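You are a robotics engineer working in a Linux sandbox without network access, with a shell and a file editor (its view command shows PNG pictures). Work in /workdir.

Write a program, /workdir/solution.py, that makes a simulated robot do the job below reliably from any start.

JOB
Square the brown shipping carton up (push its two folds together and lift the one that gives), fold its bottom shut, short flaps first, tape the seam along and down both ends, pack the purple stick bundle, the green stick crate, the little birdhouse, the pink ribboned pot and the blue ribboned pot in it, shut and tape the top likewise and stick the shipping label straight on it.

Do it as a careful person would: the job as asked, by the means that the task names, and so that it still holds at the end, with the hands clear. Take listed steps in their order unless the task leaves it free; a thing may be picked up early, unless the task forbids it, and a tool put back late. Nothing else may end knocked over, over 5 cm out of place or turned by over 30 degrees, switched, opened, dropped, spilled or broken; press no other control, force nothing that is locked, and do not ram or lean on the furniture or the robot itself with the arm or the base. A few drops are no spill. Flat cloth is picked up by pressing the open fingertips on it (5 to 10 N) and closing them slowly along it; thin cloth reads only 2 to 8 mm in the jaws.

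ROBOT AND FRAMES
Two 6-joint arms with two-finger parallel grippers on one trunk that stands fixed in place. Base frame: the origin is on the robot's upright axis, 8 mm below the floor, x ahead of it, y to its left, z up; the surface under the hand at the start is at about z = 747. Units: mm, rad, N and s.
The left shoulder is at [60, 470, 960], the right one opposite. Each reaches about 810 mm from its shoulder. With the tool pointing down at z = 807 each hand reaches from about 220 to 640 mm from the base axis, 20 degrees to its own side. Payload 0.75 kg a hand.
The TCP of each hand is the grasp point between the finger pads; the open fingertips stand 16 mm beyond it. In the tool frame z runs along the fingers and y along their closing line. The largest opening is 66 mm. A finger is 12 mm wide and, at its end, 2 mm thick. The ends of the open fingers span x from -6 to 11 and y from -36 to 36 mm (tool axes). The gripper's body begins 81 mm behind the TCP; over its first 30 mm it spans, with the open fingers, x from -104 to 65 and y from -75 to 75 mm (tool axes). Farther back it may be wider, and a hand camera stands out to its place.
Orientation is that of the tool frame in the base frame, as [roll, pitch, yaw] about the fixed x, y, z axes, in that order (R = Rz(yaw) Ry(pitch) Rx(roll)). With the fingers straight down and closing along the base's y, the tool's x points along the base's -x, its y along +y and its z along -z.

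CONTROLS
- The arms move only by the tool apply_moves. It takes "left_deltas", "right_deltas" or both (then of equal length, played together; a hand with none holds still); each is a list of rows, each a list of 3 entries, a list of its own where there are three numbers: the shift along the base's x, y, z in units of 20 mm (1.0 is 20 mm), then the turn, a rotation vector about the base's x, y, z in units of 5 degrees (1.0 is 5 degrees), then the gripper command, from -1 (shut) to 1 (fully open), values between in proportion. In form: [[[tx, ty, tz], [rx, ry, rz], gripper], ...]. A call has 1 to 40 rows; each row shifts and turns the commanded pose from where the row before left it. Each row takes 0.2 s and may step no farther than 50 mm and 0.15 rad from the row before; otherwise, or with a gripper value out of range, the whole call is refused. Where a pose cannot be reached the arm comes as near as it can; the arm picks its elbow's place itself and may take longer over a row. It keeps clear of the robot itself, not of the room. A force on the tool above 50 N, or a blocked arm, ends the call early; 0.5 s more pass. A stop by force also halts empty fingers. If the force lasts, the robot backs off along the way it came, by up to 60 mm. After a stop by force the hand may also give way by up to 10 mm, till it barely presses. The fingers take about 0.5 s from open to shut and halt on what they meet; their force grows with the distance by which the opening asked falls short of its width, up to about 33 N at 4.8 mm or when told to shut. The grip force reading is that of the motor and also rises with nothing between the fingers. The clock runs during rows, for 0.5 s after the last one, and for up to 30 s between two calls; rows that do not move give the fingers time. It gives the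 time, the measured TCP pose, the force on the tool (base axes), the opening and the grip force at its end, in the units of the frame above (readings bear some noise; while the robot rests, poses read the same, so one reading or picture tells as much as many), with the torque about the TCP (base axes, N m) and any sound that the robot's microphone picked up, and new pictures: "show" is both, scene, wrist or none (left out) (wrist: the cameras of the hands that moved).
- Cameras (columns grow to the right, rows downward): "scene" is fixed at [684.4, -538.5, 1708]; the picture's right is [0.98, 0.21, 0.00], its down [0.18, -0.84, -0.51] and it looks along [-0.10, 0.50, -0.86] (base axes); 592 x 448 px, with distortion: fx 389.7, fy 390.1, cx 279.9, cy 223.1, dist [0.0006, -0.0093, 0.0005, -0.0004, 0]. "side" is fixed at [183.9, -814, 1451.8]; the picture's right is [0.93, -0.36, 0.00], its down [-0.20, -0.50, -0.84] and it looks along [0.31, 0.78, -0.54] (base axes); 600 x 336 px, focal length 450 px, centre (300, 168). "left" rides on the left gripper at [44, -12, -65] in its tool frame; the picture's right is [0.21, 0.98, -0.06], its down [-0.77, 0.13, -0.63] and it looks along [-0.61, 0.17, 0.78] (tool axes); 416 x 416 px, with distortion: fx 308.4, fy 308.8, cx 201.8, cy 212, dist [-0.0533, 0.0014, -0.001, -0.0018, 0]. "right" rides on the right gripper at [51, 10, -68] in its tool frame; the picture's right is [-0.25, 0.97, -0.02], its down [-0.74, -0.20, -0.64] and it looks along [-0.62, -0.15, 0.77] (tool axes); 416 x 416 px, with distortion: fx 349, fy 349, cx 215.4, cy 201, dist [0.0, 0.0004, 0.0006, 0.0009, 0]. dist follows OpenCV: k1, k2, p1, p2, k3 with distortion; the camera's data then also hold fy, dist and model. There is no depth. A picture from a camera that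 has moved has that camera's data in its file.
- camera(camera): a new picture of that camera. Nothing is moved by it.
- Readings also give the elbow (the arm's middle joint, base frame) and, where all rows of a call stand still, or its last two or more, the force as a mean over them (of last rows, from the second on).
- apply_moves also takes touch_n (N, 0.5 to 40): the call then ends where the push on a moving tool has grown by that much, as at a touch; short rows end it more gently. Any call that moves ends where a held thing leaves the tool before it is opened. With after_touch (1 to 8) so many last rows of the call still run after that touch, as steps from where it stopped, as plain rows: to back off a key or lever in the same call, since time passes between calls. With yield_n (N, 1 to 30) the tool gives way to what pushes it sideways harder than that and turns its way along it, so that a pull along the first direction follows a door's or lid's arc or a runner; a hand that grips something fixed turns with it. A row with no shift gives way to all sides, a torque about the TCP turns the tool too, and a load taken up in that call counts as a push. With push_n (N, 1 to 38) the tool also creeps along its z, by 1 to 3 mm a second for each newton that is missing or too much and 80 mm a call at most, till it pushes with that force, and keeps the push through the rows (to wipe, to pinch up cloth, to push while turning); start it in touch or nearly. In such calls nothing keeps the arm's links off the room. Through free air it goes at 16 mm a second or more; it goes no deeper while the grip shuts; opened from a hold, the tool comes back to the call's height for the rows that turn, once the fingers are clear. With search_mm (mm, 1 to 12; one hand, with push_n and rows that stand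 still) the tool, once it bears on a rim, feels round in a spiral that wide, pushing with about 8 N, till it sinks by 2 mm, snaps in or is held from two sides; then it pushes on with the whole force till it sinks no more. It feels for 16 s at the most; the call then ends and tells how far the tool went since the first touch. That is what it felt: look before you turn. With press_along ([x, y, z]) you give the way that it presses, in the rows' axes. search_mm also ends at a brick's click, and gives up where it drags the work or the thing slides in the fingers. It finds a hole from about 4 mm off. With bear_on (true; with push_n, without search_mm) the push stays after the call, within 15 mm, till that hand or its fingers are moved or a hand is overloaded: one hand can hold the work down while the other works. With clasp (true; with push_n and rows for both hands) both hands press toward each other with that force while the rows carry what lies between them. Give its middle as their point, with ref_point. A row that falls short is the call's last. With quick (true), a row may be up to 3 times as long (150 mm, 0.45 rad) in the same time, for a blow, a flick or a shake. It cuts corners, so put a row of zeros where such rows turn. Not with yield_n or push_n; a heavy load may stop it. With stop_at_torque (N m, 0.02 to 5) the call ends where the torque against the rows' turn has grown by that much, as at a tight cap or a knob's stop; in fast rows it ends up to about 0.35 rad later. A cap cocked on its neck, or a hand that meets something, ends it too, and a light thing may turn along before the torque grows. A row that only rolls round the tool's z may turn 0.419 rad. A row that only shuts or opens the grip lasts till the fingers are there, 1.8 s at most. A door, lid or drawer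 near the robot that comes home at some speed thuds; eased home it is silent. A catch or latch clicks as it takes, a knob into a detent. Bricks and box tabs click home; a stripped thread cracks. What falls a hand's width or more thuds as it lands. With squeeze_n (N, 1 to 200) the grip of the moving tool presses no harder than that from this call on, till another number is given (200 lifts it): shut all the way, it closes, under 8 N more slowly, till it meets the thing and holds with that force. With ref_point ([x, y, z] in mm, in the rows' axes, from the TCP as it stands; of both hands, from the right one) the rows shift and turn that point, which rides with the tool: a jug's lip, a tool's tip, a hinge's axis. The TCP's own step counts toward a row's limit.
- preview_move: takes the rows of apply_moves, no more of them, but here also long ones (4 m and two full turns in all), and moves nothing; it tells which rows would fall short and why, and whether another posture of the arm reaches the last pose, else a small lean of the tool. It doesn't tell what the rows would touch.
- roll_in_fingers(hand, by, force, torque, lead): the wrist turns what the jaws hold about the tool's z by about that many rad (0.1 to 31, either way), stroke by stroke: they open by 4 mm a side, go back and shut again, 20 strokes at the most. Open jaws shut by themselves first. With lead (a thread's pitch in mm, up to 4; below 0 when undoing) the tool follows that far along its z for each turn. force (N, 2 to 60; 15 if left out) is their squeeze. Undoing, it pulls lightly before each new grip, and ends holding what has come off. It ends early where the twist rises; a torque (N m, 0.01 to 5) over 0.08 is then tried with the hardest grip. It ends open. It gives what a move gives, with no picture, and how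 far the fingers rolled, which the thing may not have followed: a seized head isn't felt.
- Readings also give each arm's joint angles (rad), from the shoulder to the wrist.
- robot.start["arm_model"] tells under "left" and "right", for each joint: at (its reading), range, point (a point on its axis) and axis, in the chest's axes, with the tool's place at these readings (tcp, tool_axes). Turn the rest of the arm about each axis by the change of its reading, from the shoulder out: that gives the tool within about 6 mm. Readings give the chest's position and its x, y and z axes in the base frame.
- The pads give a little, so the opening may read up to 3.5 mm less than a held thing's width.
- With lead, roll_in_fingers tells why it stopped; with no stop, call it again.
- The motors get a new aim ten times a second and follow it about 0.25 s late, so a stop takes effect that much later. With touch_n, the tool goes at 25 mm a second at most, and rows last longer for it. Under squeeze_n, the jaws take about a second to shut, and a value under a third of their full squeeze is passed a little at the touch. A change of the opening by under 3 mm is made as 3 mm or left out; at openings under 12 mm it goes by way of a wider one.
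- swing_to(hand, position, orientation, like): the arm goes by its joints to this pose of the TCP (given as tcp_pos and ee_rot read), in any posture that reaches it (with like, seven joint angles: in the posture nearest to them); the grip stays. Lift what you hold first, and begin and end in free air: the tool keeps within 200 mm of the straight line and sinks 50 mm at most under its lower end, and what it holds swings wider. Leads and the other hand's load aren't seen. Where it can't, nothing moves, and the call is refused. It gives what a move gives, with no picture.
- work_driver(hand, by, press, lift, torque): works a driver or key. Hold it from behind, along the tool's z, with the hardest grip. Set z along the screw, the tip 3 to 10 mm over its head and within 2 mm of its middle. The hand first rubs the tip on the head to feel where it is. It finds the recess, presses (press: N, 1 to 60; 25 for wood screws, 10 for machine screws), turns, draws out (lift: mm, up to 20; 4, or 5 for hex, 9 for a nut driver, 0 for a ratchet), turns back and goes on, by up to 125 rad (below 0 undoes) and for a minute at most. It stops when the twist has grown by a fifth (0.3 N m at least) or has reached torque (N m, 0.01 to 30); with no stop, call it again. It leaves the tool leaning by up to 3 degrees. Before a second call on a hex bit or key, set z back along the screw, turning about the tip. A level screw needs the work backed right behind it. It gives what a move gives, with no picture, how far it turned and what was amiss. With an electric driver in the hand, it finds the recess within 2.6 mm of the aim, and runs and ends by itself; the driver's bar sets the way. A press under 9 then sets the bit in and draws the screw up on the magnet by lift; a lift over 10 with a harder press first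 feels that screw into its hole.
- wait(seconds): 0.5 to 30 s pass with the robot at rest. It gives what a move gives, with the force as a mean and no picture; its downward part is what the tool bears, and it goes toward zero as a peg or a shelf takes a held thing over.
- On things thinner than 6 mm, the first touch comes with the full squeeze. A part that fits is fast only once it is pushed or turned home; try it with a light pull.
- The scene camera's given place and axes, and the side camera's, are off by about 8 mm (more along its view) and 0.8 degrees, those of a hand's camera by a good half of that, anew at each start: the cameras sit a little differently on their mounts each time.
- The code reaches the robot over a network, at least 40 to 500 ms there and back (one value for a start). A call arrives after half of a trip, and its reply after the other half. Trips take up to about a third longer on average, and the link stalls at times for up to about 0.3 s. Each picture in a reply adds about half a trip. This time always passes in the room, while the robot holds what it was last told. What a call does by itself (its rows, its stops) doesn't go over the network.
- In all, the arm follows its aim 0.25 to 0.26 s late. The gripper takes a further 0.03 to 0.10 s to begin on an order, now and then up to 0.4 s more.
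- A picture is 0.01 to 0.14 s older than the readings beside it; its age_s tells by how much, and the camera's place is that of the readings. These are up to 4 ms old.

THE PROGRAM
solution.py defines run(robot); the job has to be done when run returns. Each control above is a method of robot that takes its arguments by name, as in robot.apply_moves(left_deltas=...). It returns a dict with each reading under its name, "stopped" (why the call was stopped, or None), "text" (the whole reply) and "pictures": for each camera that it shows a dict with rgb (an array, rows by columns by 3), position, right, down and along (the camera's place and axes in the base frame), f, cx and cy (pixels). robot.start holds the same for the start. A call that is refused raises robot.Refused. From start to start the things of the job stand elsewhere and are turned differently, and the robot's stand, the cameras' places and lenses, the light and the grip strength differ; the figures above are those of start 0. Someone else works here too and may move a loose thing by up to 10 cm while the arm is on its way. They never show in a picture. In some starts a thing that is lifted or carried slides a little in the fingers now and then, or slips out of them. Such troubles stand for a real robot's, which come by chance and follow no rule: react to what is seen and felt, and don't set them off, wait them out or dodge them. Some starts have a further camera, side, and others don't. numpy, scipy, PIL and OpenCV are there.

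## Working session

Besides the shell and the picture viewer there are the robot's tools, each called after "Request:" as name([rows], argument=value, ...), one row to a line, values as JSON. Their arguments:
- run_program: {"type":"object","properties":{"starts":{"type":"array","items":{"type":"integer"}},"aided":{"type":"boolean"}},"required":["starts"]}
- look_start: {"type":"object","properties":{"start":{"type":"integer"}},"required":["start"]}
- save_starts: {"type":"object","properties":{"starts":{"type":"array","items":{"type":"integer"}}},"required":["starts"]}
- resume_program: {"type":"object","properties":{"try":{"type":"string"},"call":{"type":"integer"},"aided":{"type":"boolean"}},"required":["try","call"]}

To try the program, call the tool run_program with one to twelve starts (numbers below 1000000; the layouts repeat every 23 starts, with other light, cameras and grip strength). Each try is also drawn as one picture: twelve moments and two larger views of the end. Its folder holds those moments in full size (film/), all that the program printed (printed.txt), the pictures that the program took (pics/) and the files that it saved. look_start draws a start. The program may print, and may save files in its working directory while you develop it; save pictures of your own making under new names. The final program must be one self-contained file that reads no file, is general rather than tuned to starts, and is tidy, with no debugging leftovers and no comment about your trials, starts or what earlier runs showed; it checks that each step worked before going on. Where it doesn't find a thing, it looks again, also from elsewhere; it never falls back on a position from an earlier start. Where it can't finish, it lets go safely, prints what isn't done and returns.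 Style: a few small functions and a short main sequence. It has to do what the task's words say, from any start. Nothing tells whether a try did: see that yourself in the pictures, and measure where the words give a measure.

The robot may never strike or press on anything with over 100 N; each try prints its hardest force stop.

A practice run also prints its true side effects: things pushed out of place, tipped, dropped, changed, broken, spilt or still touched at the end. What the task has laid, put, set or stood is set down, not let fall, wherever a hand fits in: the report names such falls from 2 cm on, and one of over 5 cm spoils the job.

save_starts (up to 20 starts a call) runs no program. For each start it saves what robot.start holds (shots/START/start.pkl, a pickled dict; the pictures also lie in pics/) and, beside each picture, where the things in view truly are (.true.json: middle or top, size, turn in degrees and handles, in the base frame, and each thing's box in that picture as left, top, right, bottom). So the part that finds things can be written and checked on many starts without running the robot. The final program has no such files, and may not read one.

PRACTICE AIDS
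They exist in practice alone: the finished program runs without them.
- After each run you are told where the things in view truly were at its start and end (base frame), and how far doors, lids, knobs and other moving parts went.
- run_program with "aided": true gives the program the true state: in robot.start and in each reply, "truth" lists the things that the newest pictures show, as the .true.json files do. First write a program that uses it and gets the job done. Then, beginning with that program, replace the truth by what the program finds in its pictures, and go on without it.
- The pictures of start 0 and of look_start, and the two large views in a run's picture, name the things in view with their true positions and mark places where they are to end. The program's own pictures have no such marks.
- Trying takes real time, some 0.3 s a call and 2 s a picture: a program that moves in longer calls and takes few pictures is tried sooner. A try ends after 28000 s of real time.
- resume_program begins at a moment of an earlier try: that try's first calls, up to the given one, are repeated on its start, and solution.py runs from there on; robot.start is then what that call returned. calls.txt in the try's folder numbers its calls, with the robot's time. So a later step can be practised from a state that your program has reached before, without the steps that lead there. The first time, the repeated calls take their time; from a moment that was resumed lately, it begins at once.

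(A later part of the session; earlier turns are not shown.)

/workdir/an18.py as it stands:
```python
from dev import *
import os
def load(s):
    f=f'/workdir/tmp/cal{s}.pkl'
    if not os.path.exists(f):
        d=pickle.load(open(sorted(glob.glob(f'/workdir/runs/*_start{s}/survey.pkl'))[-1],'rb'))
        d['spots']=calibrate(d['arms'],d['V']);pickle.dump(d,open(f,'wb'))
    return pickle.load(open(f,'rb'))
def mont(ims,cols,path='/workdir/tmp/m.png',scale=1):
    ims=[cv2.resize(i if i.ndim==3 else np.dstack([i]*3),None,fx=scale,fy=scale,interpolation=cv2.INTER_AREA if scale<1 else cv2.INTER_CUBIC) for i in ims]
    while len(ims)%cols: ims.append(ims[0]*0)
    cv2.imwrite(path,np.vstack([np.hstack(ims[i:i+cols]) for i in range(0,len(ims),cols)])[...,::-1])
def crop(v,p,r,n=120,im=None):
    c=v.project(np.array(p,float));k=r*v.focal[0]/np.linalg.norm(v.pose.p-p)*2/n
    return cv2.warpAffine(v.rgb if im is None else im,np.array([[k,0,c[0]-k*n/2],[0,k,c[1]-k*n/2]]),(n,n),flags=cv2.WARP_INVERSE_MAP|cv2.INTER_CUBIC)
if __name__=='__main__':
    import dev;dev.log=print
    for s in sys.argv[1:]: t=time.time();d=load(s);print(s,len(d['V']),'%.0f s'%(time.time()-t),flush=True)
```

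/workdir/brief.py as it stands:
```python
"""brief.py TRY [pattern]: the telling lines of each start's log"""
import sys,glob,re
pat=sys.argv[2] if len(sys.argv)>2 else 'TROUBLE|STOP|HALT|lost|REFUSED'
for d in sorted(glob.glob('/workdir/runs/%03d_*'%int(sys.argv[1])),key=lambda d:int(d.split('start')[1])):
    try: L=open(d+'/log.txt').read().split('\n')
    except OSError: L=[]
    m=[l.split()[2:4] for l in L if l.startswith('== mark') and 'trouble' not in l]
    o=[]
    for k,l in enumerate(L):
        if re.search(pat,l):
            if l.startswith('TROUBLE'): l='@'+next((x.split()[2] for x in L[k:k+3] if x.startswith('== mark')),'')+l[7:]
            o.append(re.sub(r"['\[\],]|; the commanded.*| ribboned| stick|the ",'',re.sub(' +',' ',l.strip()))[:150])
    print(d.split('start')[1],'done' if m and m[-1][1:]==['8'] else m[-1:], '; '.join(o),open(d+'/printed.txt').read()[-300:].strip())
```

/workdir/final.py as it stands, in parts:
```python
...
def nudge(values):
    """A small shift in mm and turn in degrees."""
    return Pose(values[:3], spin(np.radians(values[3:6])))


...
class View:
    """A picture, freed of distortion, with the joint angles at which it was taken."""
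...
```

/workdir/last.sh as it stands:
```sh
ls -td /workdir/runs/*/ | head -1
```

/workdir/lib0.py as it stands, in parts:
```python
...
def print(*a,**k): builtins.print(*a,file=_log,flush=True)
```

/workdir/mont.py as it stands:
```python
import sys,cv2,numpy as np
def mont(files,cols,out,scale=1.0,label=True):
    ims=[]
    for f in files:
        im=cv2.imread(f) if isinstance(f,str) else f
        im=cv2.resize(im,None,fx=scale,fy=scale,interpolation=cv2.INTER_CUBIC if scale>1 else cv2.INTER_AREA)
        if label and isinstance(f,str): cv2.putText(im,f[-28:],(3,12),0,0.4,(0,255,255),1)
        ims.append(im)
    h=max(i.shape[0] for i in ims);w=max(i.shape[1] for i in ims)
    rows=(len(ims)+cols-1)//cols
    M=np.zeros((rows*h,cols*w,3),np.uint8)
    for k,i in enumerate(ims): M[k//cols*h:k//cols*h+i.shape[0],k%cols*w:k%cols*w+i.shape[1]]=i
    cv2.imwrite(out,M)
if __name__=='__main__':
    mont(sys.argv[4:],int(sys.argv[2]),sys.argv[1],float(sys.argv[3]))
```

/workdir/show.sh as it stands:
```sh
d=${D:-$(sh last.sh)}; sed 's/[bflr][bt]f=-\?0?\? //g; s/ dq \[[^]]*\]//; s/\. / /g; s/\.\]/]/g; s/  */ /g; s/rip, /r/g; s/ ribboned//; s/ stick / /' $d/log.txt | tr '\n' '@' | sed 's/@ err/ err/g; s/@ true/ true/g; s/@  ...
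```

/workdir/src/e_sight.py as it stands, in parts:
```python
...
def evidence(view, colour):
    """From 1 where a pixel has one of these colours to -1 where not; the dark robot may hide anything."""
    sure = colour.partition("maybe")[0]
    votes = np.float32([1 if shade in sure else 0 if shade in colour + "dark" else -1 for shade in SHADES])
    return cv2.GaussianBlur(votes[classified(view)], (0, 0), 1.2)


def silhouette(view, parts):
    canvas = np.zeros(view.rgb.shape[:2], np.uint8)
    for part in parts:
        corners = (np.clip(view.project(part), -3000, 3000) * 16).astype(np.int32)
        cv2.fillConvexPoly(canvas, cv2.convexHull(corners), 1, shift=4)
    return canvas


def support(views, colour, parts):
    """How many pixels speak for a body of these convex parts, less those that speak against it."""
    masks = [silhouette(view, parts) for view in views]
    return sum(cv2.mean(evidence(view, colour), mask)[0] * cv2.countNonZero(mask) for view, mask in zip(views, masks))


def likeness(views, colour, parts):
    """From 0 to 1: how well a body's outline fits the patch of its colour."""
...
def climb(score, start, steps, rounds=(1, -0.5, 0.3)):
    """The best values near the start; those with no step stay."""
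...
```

```bash
cd /workdir && for s in 7 22; do D=runs/086_start$s sh show.sh | sed -n '/flat to/,/TROUBLE/p' | cut -c1-110 | tr '\n' ';'; echo; echo; done; for s in 13 20; do D=runs/086_start$s sh show.sh | grep -B9 -A7 -m1 "TROUBLE no tape" | cut -c1-130| tr '\n' ';'; echo; echo; done
```

```text
flat to [430 80 732] -6;aside purple bundle left [340 265] to [340 283] 10;153 saw purple bundle [341 265 732] -68 0.77 err [3 1];159 grip purple bundle left 29.1;167 saw purple bundle [341 284 732] -52 0.76 err [3 1];178 saw flat carton [427 69 732] 5 1.00 err [-1 -2];191 saw flat carton [433 80 732] -6 0.99 err [0 0];== mark 191 1 making room 60s clock 464;199 saw flat carton [393 -70 732] -95 0.95 err [-40 -150];210 saw flat carton [433 -16 732] -147 0.97 err [0 -96]; ~ 212 right hand out of reach, approached as far as the arm can: row 11 (row 11: the arm would meet the robot;221 saw flat carton [416 -90 732] 175 0.99 err [-17 -170]; ~ 222 left hand out of reach, approached as far as the arm can: row 20 (row 20: the arm would meet the other ; ~ 223 right hand out of reach, approached as far as the arm can: row 6 (row 6: the arm would meet the other a;!! STOP call 224 stopped in row 1 (left hand): the arm was blocked (arm near the other arm); the commanded pos;TROUBLE stopped in row 1 (left hand): the arm was blocked (arm near the other arm); the commanded pose is now ;

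flat to [430 60 745] -12;aside pink pot left [437 222] to [437 302] 0;150 saw pink pot [436 220 745] 0 0.89 err [0 -2];159 grip pink pot left 48.1;168 saw pink pot [435 300 745] 0 0.89 err [-1 -2];182 saw flat carton [419 36 745] 7 0.99 err [-1 -6];197 saw flat carton [432 60 745] -11 0.99 err [-1 0];== mark 197 1 making room 65s clock 382;205 saw flat carton [458 38 745] -100 0.96 err [25 -21];216 saw flat carton [435 59 745] -11 1.00 err [2 0];227 saw flat carton [588 15 745] -100 0.97 err [154 -44];238 saw flat carton [580 6 745] -104 0.87 err [146 -53];TROUBLE the flat carton does not stay in its place ['square_up74', 'approach47'];

740 near 0.97;752 box [381 -28 799] moved [1 0] 1 shear 0 [-6 55 -12 95] 0.96 2 true btf=-10 ltf=50 ftf=-4 rtf=97 bw=92 walls off [3 -2 -1] [2 -;773 box [409 -20 799] moved [28 7] 13 shear 0 [90 90 90 90] 0.99 2 true btf=90 ltf=90 ftf=90 rtf=90 bw=90 walls off [3 1 -1] [4 0 ;776 saw tape gun [524 -322 775] 3 0.90 err [6 1];779 grip tape gun right 22.9; gun True centre [6 -2 3] dip -6 swing 1; roller [-1 -133 -8]; roller [-2 -121 -5]; roller [0 -113 0];TROUBLE no tape comes off the roll ['run_tape73', 'lay_tape49'];== mark 802 trouble;REFUSED swing_to it found no way there; nothing moved [ 16 21.6 0 101 -24.9 11.4 -51.3] [array([ 57.2, 22 , 0 , 121 , 8.7, -21.3, ;left_elbow: [151.0, 329.2, 1215.9];right_tcp_pos: [617.7, -289.7, 968.3];right_ee_rot: [-2.288, 0.876, -1.761];right_contact_force: [-14.3, -6.7, -1.7];right_wrist_torque: [0.31, -0.11, 0.15];

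334 box [381 -30 886] moved [1 -2] -1 shear 0 [0 55 1 95] 0.96 2 true lbf=50 rbf=95 bw=90 walls off [1 1 -1] [1 -2 -1] [-1 -1 -1] ;357 box [400 -24 886] moved [19 6] 11 shear 0 [90 90 85 90] 0.98 2 true bw=92 walls off [3 -1 -1] [-2 4 -1] [1 1 -1];361 saw tape gun [411 -500 779] 160 0.00 err [-18 -182];365 saw tape gun [425 -317 779] 26 0.93 err [-3 2];374 grip tape gun right 25.4; gun True centre [-11 3 -23] dip -35 swing 10; roller [-1 -114 3]; roller [1 -108 11]; roller [1 -94 13];TROUBLE no tape comes off the roll ['run_tape73', 'lay_tape49'];== mark 397 trouble;408 saw tape gun [316 -538 779] 143 0.00 err [-113 -220];412 saw tape gun [425 -316 779] 25 0.93 err [-3 1];422 box [401 -14 886] moved [1 10] 4 shear 0 [90 90 86 90] 0.98 2 true bw=92 walls off [2 -1 -1] [-2 3 -1] [1 2 -1];427 saw tape gun [382 -512 779] 91 0.00 err [-46 -195];431 saw tape gun [425 -316 779] 25 0.92 err [-3 1];436 grip tape gun right 25.2;
```

```bash
cd /workdir && sed -n '358,375p' runs/086_start20/calls.txt | cut -c1-100 | tr '\n' ';'; echo; python3 mont.py tmp/m.png 4 0.7 runs/086_start20/pics/361_right.png runs/086_start20/pics/365_right.png runs/086_start20/pics/38?_right.png runs/086_start13/pics/776_right.png runs/086_start13/pics/78?_right.png runs/086_start13/pics/81?_right.png 2>&1 | tail -1; ls runs/086_start13/pics | grep "^8[0-2].*png" | tr '\n' ' '; python3 mont.py tmp/m2.png 3 0.8 runs/086_start13/pics/802_scene.png runs/086_start13/pics/825_scene.png runs/086_start20/pics/397_scene.png runs/086_start19/pics/311_scene.png runs/086_start15/pics/355_scene.png runs/086_start17/pics/386_scene.png
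```

```text
358 765.0 s apply_moves;359 765.9 s apply_moves;360 766.8 s apply_moves;361 767.0 s camera;362 775.5 s apply_moves;363 776.4 s apply_moves;364 777.3 s apply_moves;365 777.5 s camera;366 786.0 s apply_moves;367 787.0 s apply_moves;368 787.8 s apply_moves;369 789.9 s apply_moves;370 790.8 s apply_moves;371 791.7 s apply_moves;372 792.5 s apply_moves;373 793.4 s apply_moves;374 795.3 s apply_moves;375 797.0 s apply_moves;

800_left.png 802_right.png 808_left.png 815_left.png [ WARN:0@0.007] global loadsave.cpp:275 findDecoder imread_('runs/086_start13/pics/802_scene.png'): can't open/read file: check file path/integrity
Traceback (most recent call last):
  File "/workdir/mont.py", line 15, in <module>
    mont(sys.argv[4:],int(sys.argv[2]),sys.argv[1],float(sys.argv[3]))
    ~~~~^^^^^^^^^^^^^^^^^^^^^^^^^^^^^^^^^^^^^^^^^^^^^^^^^^^^^^^^^^^^^^
  File "/workdir/mont.py", line 6, in mont
    im=cv2.resize(im,None,fx=scale,fy=scale,interpolation=cv2.INTER_CUBIC if scale>1 else cv2.INTER_AREA)
cv2.error: OpenCV(4.12.0) /io/opencv/modules/imgproc/src/resize.cpp:4208: error: (-215:Assertion failed) !ssize.empty() in function 'resize'
```

View /workdir/tmp/m.png

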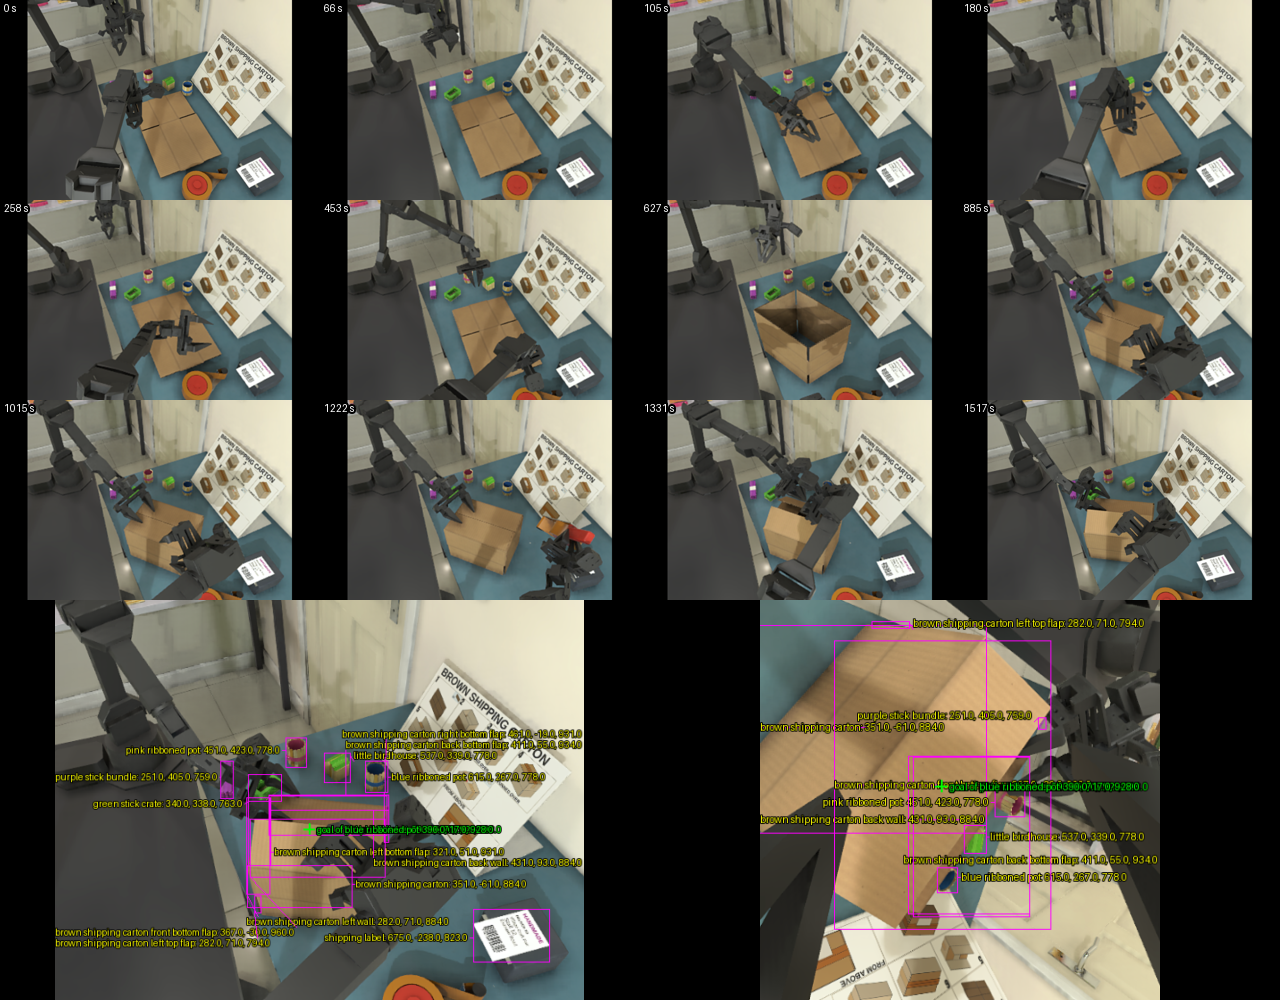

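View /workdir/tmp/m2.png

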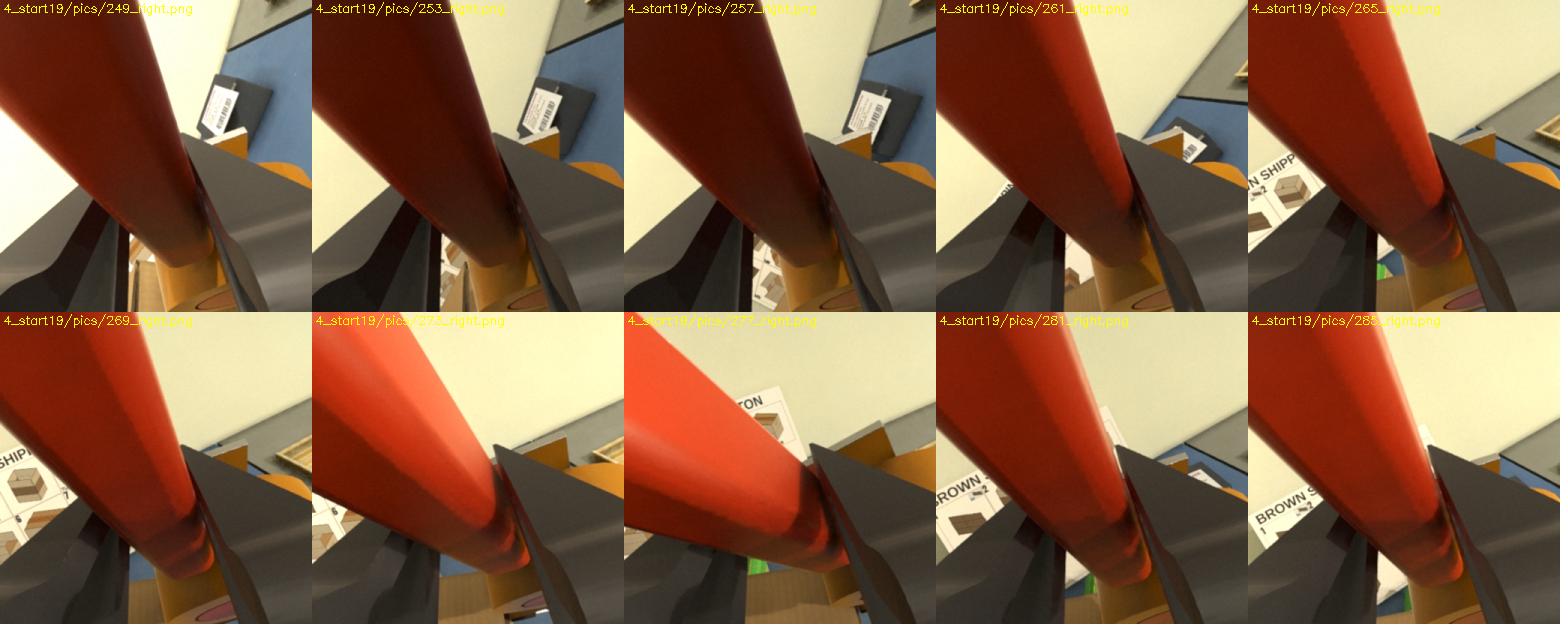

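```bash
cd /workdir && ls runs/086_start20/pics | grep right.png | tail -32 | sed 's/_right.png//' | tr '\n' ' '; ls runs/086_start13/pics | grep right.png | tail -12 | sed 's/_right.png//' | tr '\n' ' '; ls runs/083_start7/pics | grep right.png | head -3;  ls runs/084_start7/pics | grep right.png; for s in 15 19; do grep -A14 -m1 REFUSED runs/086_start$s/log.txt | head -1 | cut -c1-330; done
```

```text
427 455 459 466 470 475 479 492 519 525 532 540 544 548 562 591 597 601 605 610 615 625 653 657 683 686 697 716 722 733 773 780 920 925 931 935 941 950 955 962 965 968 971 998 889_right.png
891_right.png
894_right.png
890_right.png
892_right.png
896_right.png
900_right.png
904_right.png
REFUSED swing_to it found no way there; nothing moved [ 54.9 -17.1   0.   81.3  21.4  10.9  26.3] [array([ 35.9,  30.5,   0. ,  70.2,  50.3,  73.2, -88.3]), array([ 67.3, -18. ,   0. ,  70.6,  36.9,  -9.5, -17.7])] 0.0, 1.225, 0.878, 1.278, -1.541]
REFUSED swing_to it found no way there; nothing moved [ 13.7  11.1   0.  112.8 -30.   -9.6 -12.8] [array([ 57.1,  13.4,   0. , 121.2,  -6.1, -16.9,   5.7]), array([ 15.3,  11.8,   0. , 114.8, -20.3,   9.8, -61.2])]  -0.295, 0.099]
```

```bash
cd /workdir && python3 mont.py tmp/m.png 4 0.8 runs/083_start7/pics/891_right.png runs/084_start7/pics/900_right.png runs/086_start20/pics/455_right.png runs/086_start20/pics/427_right.png
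```

```text
(no output)
```

View /workdir/tmp/m.png

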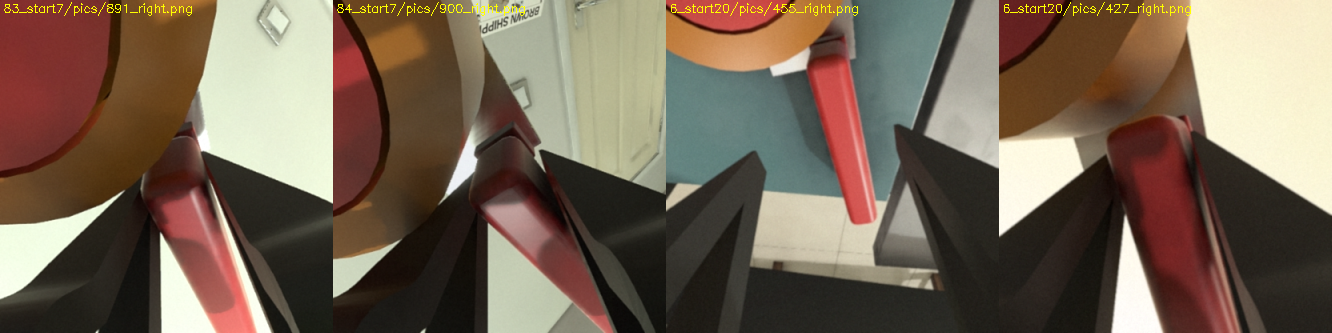

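```bash
cd /workdir && ls runs/083_start7/pics | head -4; cat > an30.py <<'E'
from an18 import *
import json
def inhand(view,arm,name,hold):
    colour,parts=THINGS[name][:2]
    def pose(v): return arm.pose@nudge(v)@hold.inv
    v=climb(lambda v:support([view],colour,[pose(v)(p) for p in parts]),np.zeros(6),(3,0,3,0,3,3),(2,-1,.5,-.3))
    return v,pose(v),likeness([view],colour,[pose(v)(p) for p in parts])
ims=[]
for d,mk in (('083_start7','082_start7/mark819'),('084_start7','082_start7/mark819'),('085_start7','082_start7/mark819'),('081_start7','082_start7/mark819'),('086_start13','086_start13/mark698'),('086_start20','086_start20/mark312'),('086_start15','086_start15/mark267'),('086_start18','086_start18/mark809')):
    arm=pickle.load(open(f'runs/{mk}.pkl','rb'))['rig']['right'];arm.width=22;n=0
    for f in sorted(glob.glob(f'runs/{d}/pics/*_right.png')):
        j=json.load(open(f[:-3]+'json'));rgb=cv2.imread(f)[...,::-1].copy();v=View(arm.camera,dict(rgb=rgb))
        if (evidence(v,'red or pink')>0).mean()<0.1 or n>2: continue
        x,p,fit=inhand(v,arm,'tape gun',GUN_GRIP);n+=1
        print(d,f[-13:-10],x[[0,2,4,5]],'%.2f'%fit)
        im=v.rgb.copy();im[evidence(v,'red or pink')>0,2]=255;cv2.drawContours(im,cv2.findContours(silhouette(v,[p(q) for q in THINGS['tape gun'].parts]),cv2.RETR_LIST,cv2.CHAIN_APPROX_NONE)[0],-1,(0,255,0),2);ims.append(im)
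mont(ims,7,scale=.5)
E
python3 an30.py; for s in 13 15 18; do grep "gun True" runs/086_start$s/log.txt | sed 's/ *gun True centre//' | tr '\n' ';'; echo; done
```

```text
889_right.json
889_right.png
891_right.json
891_right.png
083_start7 889 [ 3.3 -7.9 -4.6 -2.8] 0.95
083_start7 891 [ 3.5 -8.4 -4.3 -2.7] 0.95
083_start7 894 [ 3.5 -8.3 -4.1 -2.7] 0.95
084_start7 890 [ 3.3 -8.3 -4.6 -2.7] 0.95
084_start7 892 [ 4.1 -8.1 -3.9 -5.8] 0.95
084_start7 896 [ 3.4 -7.9 -3.8 -3.5] 0.95
085_start7 890 [ 3.3 -8.3 -4.6 -2.7] 0.95
085_start7 925 [  0.2  -9.9 -10.4   0. ] 0.94
081_start7 874 [-1.  78.7 -1.6 -0.4] 0.97
081_start7 885 [11.  -9.7  3.  -0.4] 0.95
081_start7 902 [ 13.6 -20.4  -1.5   8.5] 0.88
086_start13 334 [ 1.1 -1.8 -1.5 -1. ] 0.95
086_start13 850 [ 7.5 -2.  -6.  -0.9] 0.92
086_start20 427 [  4.6  -0.4 -13.6  -0.4] 0.96
086_start20 492 [ 7.  -4.5 -9.6  2. ] 0.95
086_start20 562 [  6.6  -4.  -10.    1.8] 0.95
086_start15 371 [-1.9  1.1 -3.4 -3. ] 0.94
086_start15 400 [ -4.5   0.4 -11.8  -1.4] 0.91
086_start15 526 [ 9.1  5.7 -8.3 -2.8] 0.91
086_start18 396 [ 2.6 -2.7 -8.1 -2.3] 0.95
086_start18 429 [  3.   -2.9 -15.3  -2.8] 0.92
 [1 -3 7] dip -1 swing -0; [-2 -4 3] dip 0 swing -1; [6 -2 3] dip -6 swing 1;
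 [-1 -1 -5] dip 1 swing -0; [-3 2 -6] dip 1 swing -2; [6 -2 -8] dip 1 swing -0; [9 -3 -8] dip 2 swing -6; [-2 -1 -7] dip 1 swing -1; [-3 2 -7] dip 0 swing -2; [-1 0 -4] dip 1 swing -1; [-1 1 -4] dip 1 swing -3;
 [1 -1 -3] dip -3 swing -1; [2 -1 -2] dip -1 swing -4;
```

View /workdir/tmp/m.png

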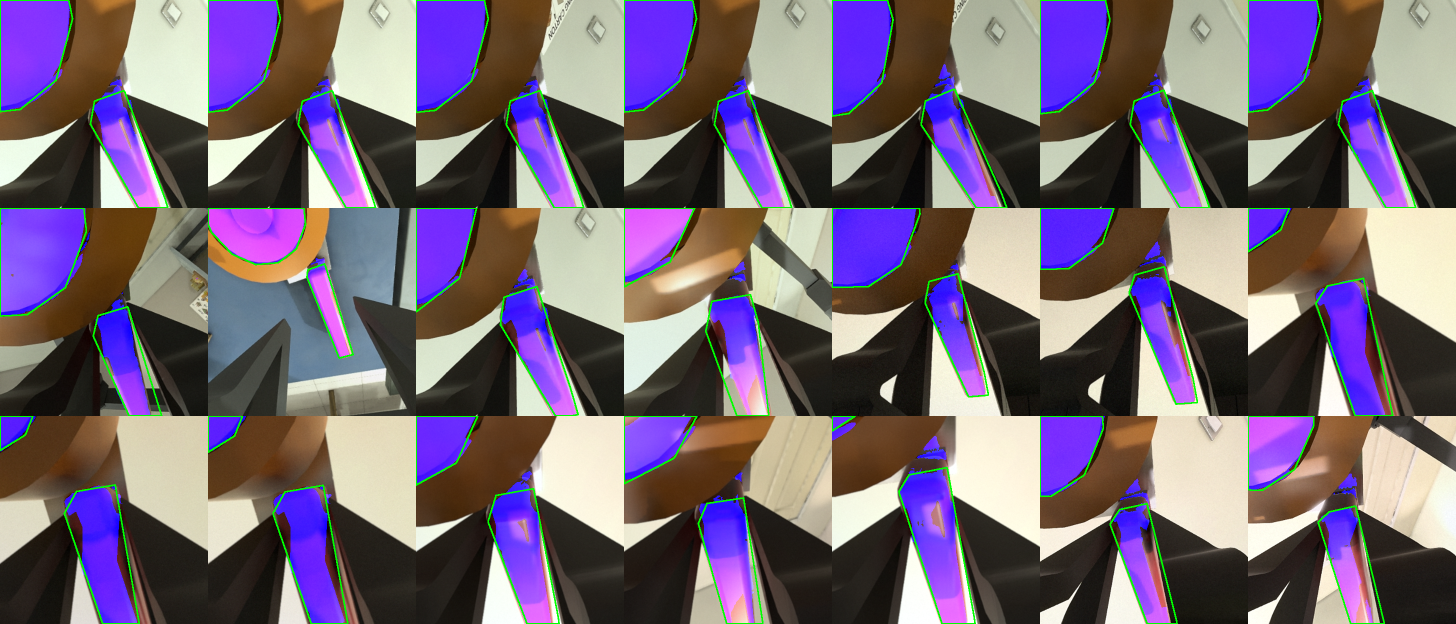

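```bash
cd /workdir && python3 brief.py 86 "wanted|^  span" | sed 's/[0-9]* wanted//g; s/  */ /g; s/\[\[.*\]\]//' | cut -c1-200; D=runs/086_start21 sh show.sh | tail -8 | cut -c1-90 | tr '\n' ';'; echo; D=runs/086_start14 sh show.sh | tail -9 | cut -c1-150; python3 brief.py 86 "near 0|near 1" | sed 's/[0-9]* near//g; s/\[\[.*\]\]//; s/ 0\././g' | tr '\n' '|'
```

```text
7  
12  2. 7.4 miss -0.5 -3.1 span 410; span 410; 2. 9.4 miss 0.1 -0.4 span 411; span 364; 2.3 5.4 miss 0.2 -1.2 span 410 
13  2.4 9.4 miss 0.2 0.4 span 411; span 400 
14  -0.3 6. miss 0.4 -1.5 span 411; span 400 
15  -0.2 4.7 miss 0.6 -0.5 span 411; span 400 
16  -0.6 4.1 miss -0.9 0.3 span 410; span 399 
17  0.7 7.1 miss 4. 1.2 span 412; span 401 
18  0.3 6.2 miss 0.6 -2.1 span 411; span 400 
19  2.9 5.6 miss -0.2 0.3 span 411; span 400 
20  0.7 6.7 miss 2.8 -2.1 span 410; span 411; 1. 9.2 miss -0.7 -1.6 span 410; span 399 
21  
22  
aside green crate left [459 140] to [423 249] -10;168 saw green crate [457 141 744] -65 0.93 err [0 1];176 grip green crate left 48.3;185 saw green crate [421 249 744] -77 0.92 err [2 2];aside purple bundle left [358 231] to [349 231] 0;191 saw purple bundle [360 230 744] -78 0.91 err [3 2];!! STOP call 196 stopped in row 1 (left hand): the force on the tool passed its limit at 5;HALT Halt() [16, 6, 120, 44, 6, 98, 98, 75, 85, 80, 26, 31];
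268 near 0.97
269 flap 2.5
293 box [378 -39 870] moved [-2 -11] 1 shear 19 [0 3 -1 0] 0.98 4 true lsr=7 bw=110 walls off [1 0 -1] [0 1 -1] [0 -1 -1] [1 1 -1]
== mark 293 3 standing it up 40s clock 587
303 near 0.93
!! STOP call 305 stopped in row 22 (right hand): the held thing left the tool; the commanded pose is now the measured one
318 box [336 19 870] moved [-44 47] 11 shear 0 [25 55 -5 95] 0.89 2 true rbf=-10 lsr=7 ftf=3 bw=104 walls off [19 -25 -7] [-7 9 -7] [7 -8 -1]
!! STOP call 322 stopped in row 12 (left hand): the force on the tool passed its limit at 50 N (the readings are from after the
HALT Halt() [16, 6, 120, 44, 14, 111, 67, 54, 26, 31]
7   |12   |13  .95; .93; .98; .91; .96; .94; .90; .97; .95 |14  .97; .93 |15  .89; .89 |16  .96; .85 |17  .99; .89; .91; .91 |18  .99; .88; .98; .94; .95; .94; .94; .95 |19  .98; .88; .94; .92 |20  .97; .95; .91; .92 |21   |22   |
```

```bash
cd /workdir && ls runs/086_start21/film runs/086_start21/pics | grep png | sed -n '10,16p;$p' | tr '\n' ' '; python3 - <<'E'
import cv2,numpy as np,glob
f=cv2.imread('/workdir/runs/086_start21/film.png')[600:]
p=[cv2.imread(x) for x in sorted(glob.glob('/workdir/runs/086_start21/pics/*_left.png'))[-2:]]
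a=np.hstack([f[:,50:590],f[:,760:1160]]+[cv2.resize(x,(400,400)) for x in p])
b=np.hstack([cv2.imread(f'/workdir/runs/086_start14/box{n}.jpg') for n in('0303','0318')])
cv2.imwrite('/workdir/tmp/m.png',cv2.resize(np.vstack([a,cv2.resize(b,(a.shape[1],435))]),None,fx=.85,fy=.85,interpolation=cv2.INTER_AREA))
E
```

```text
09_267s.png 10_347s.png 11_396s.png 000_left.png 000_right.png 000_scene.png 000_side.png 227_left.png 
```

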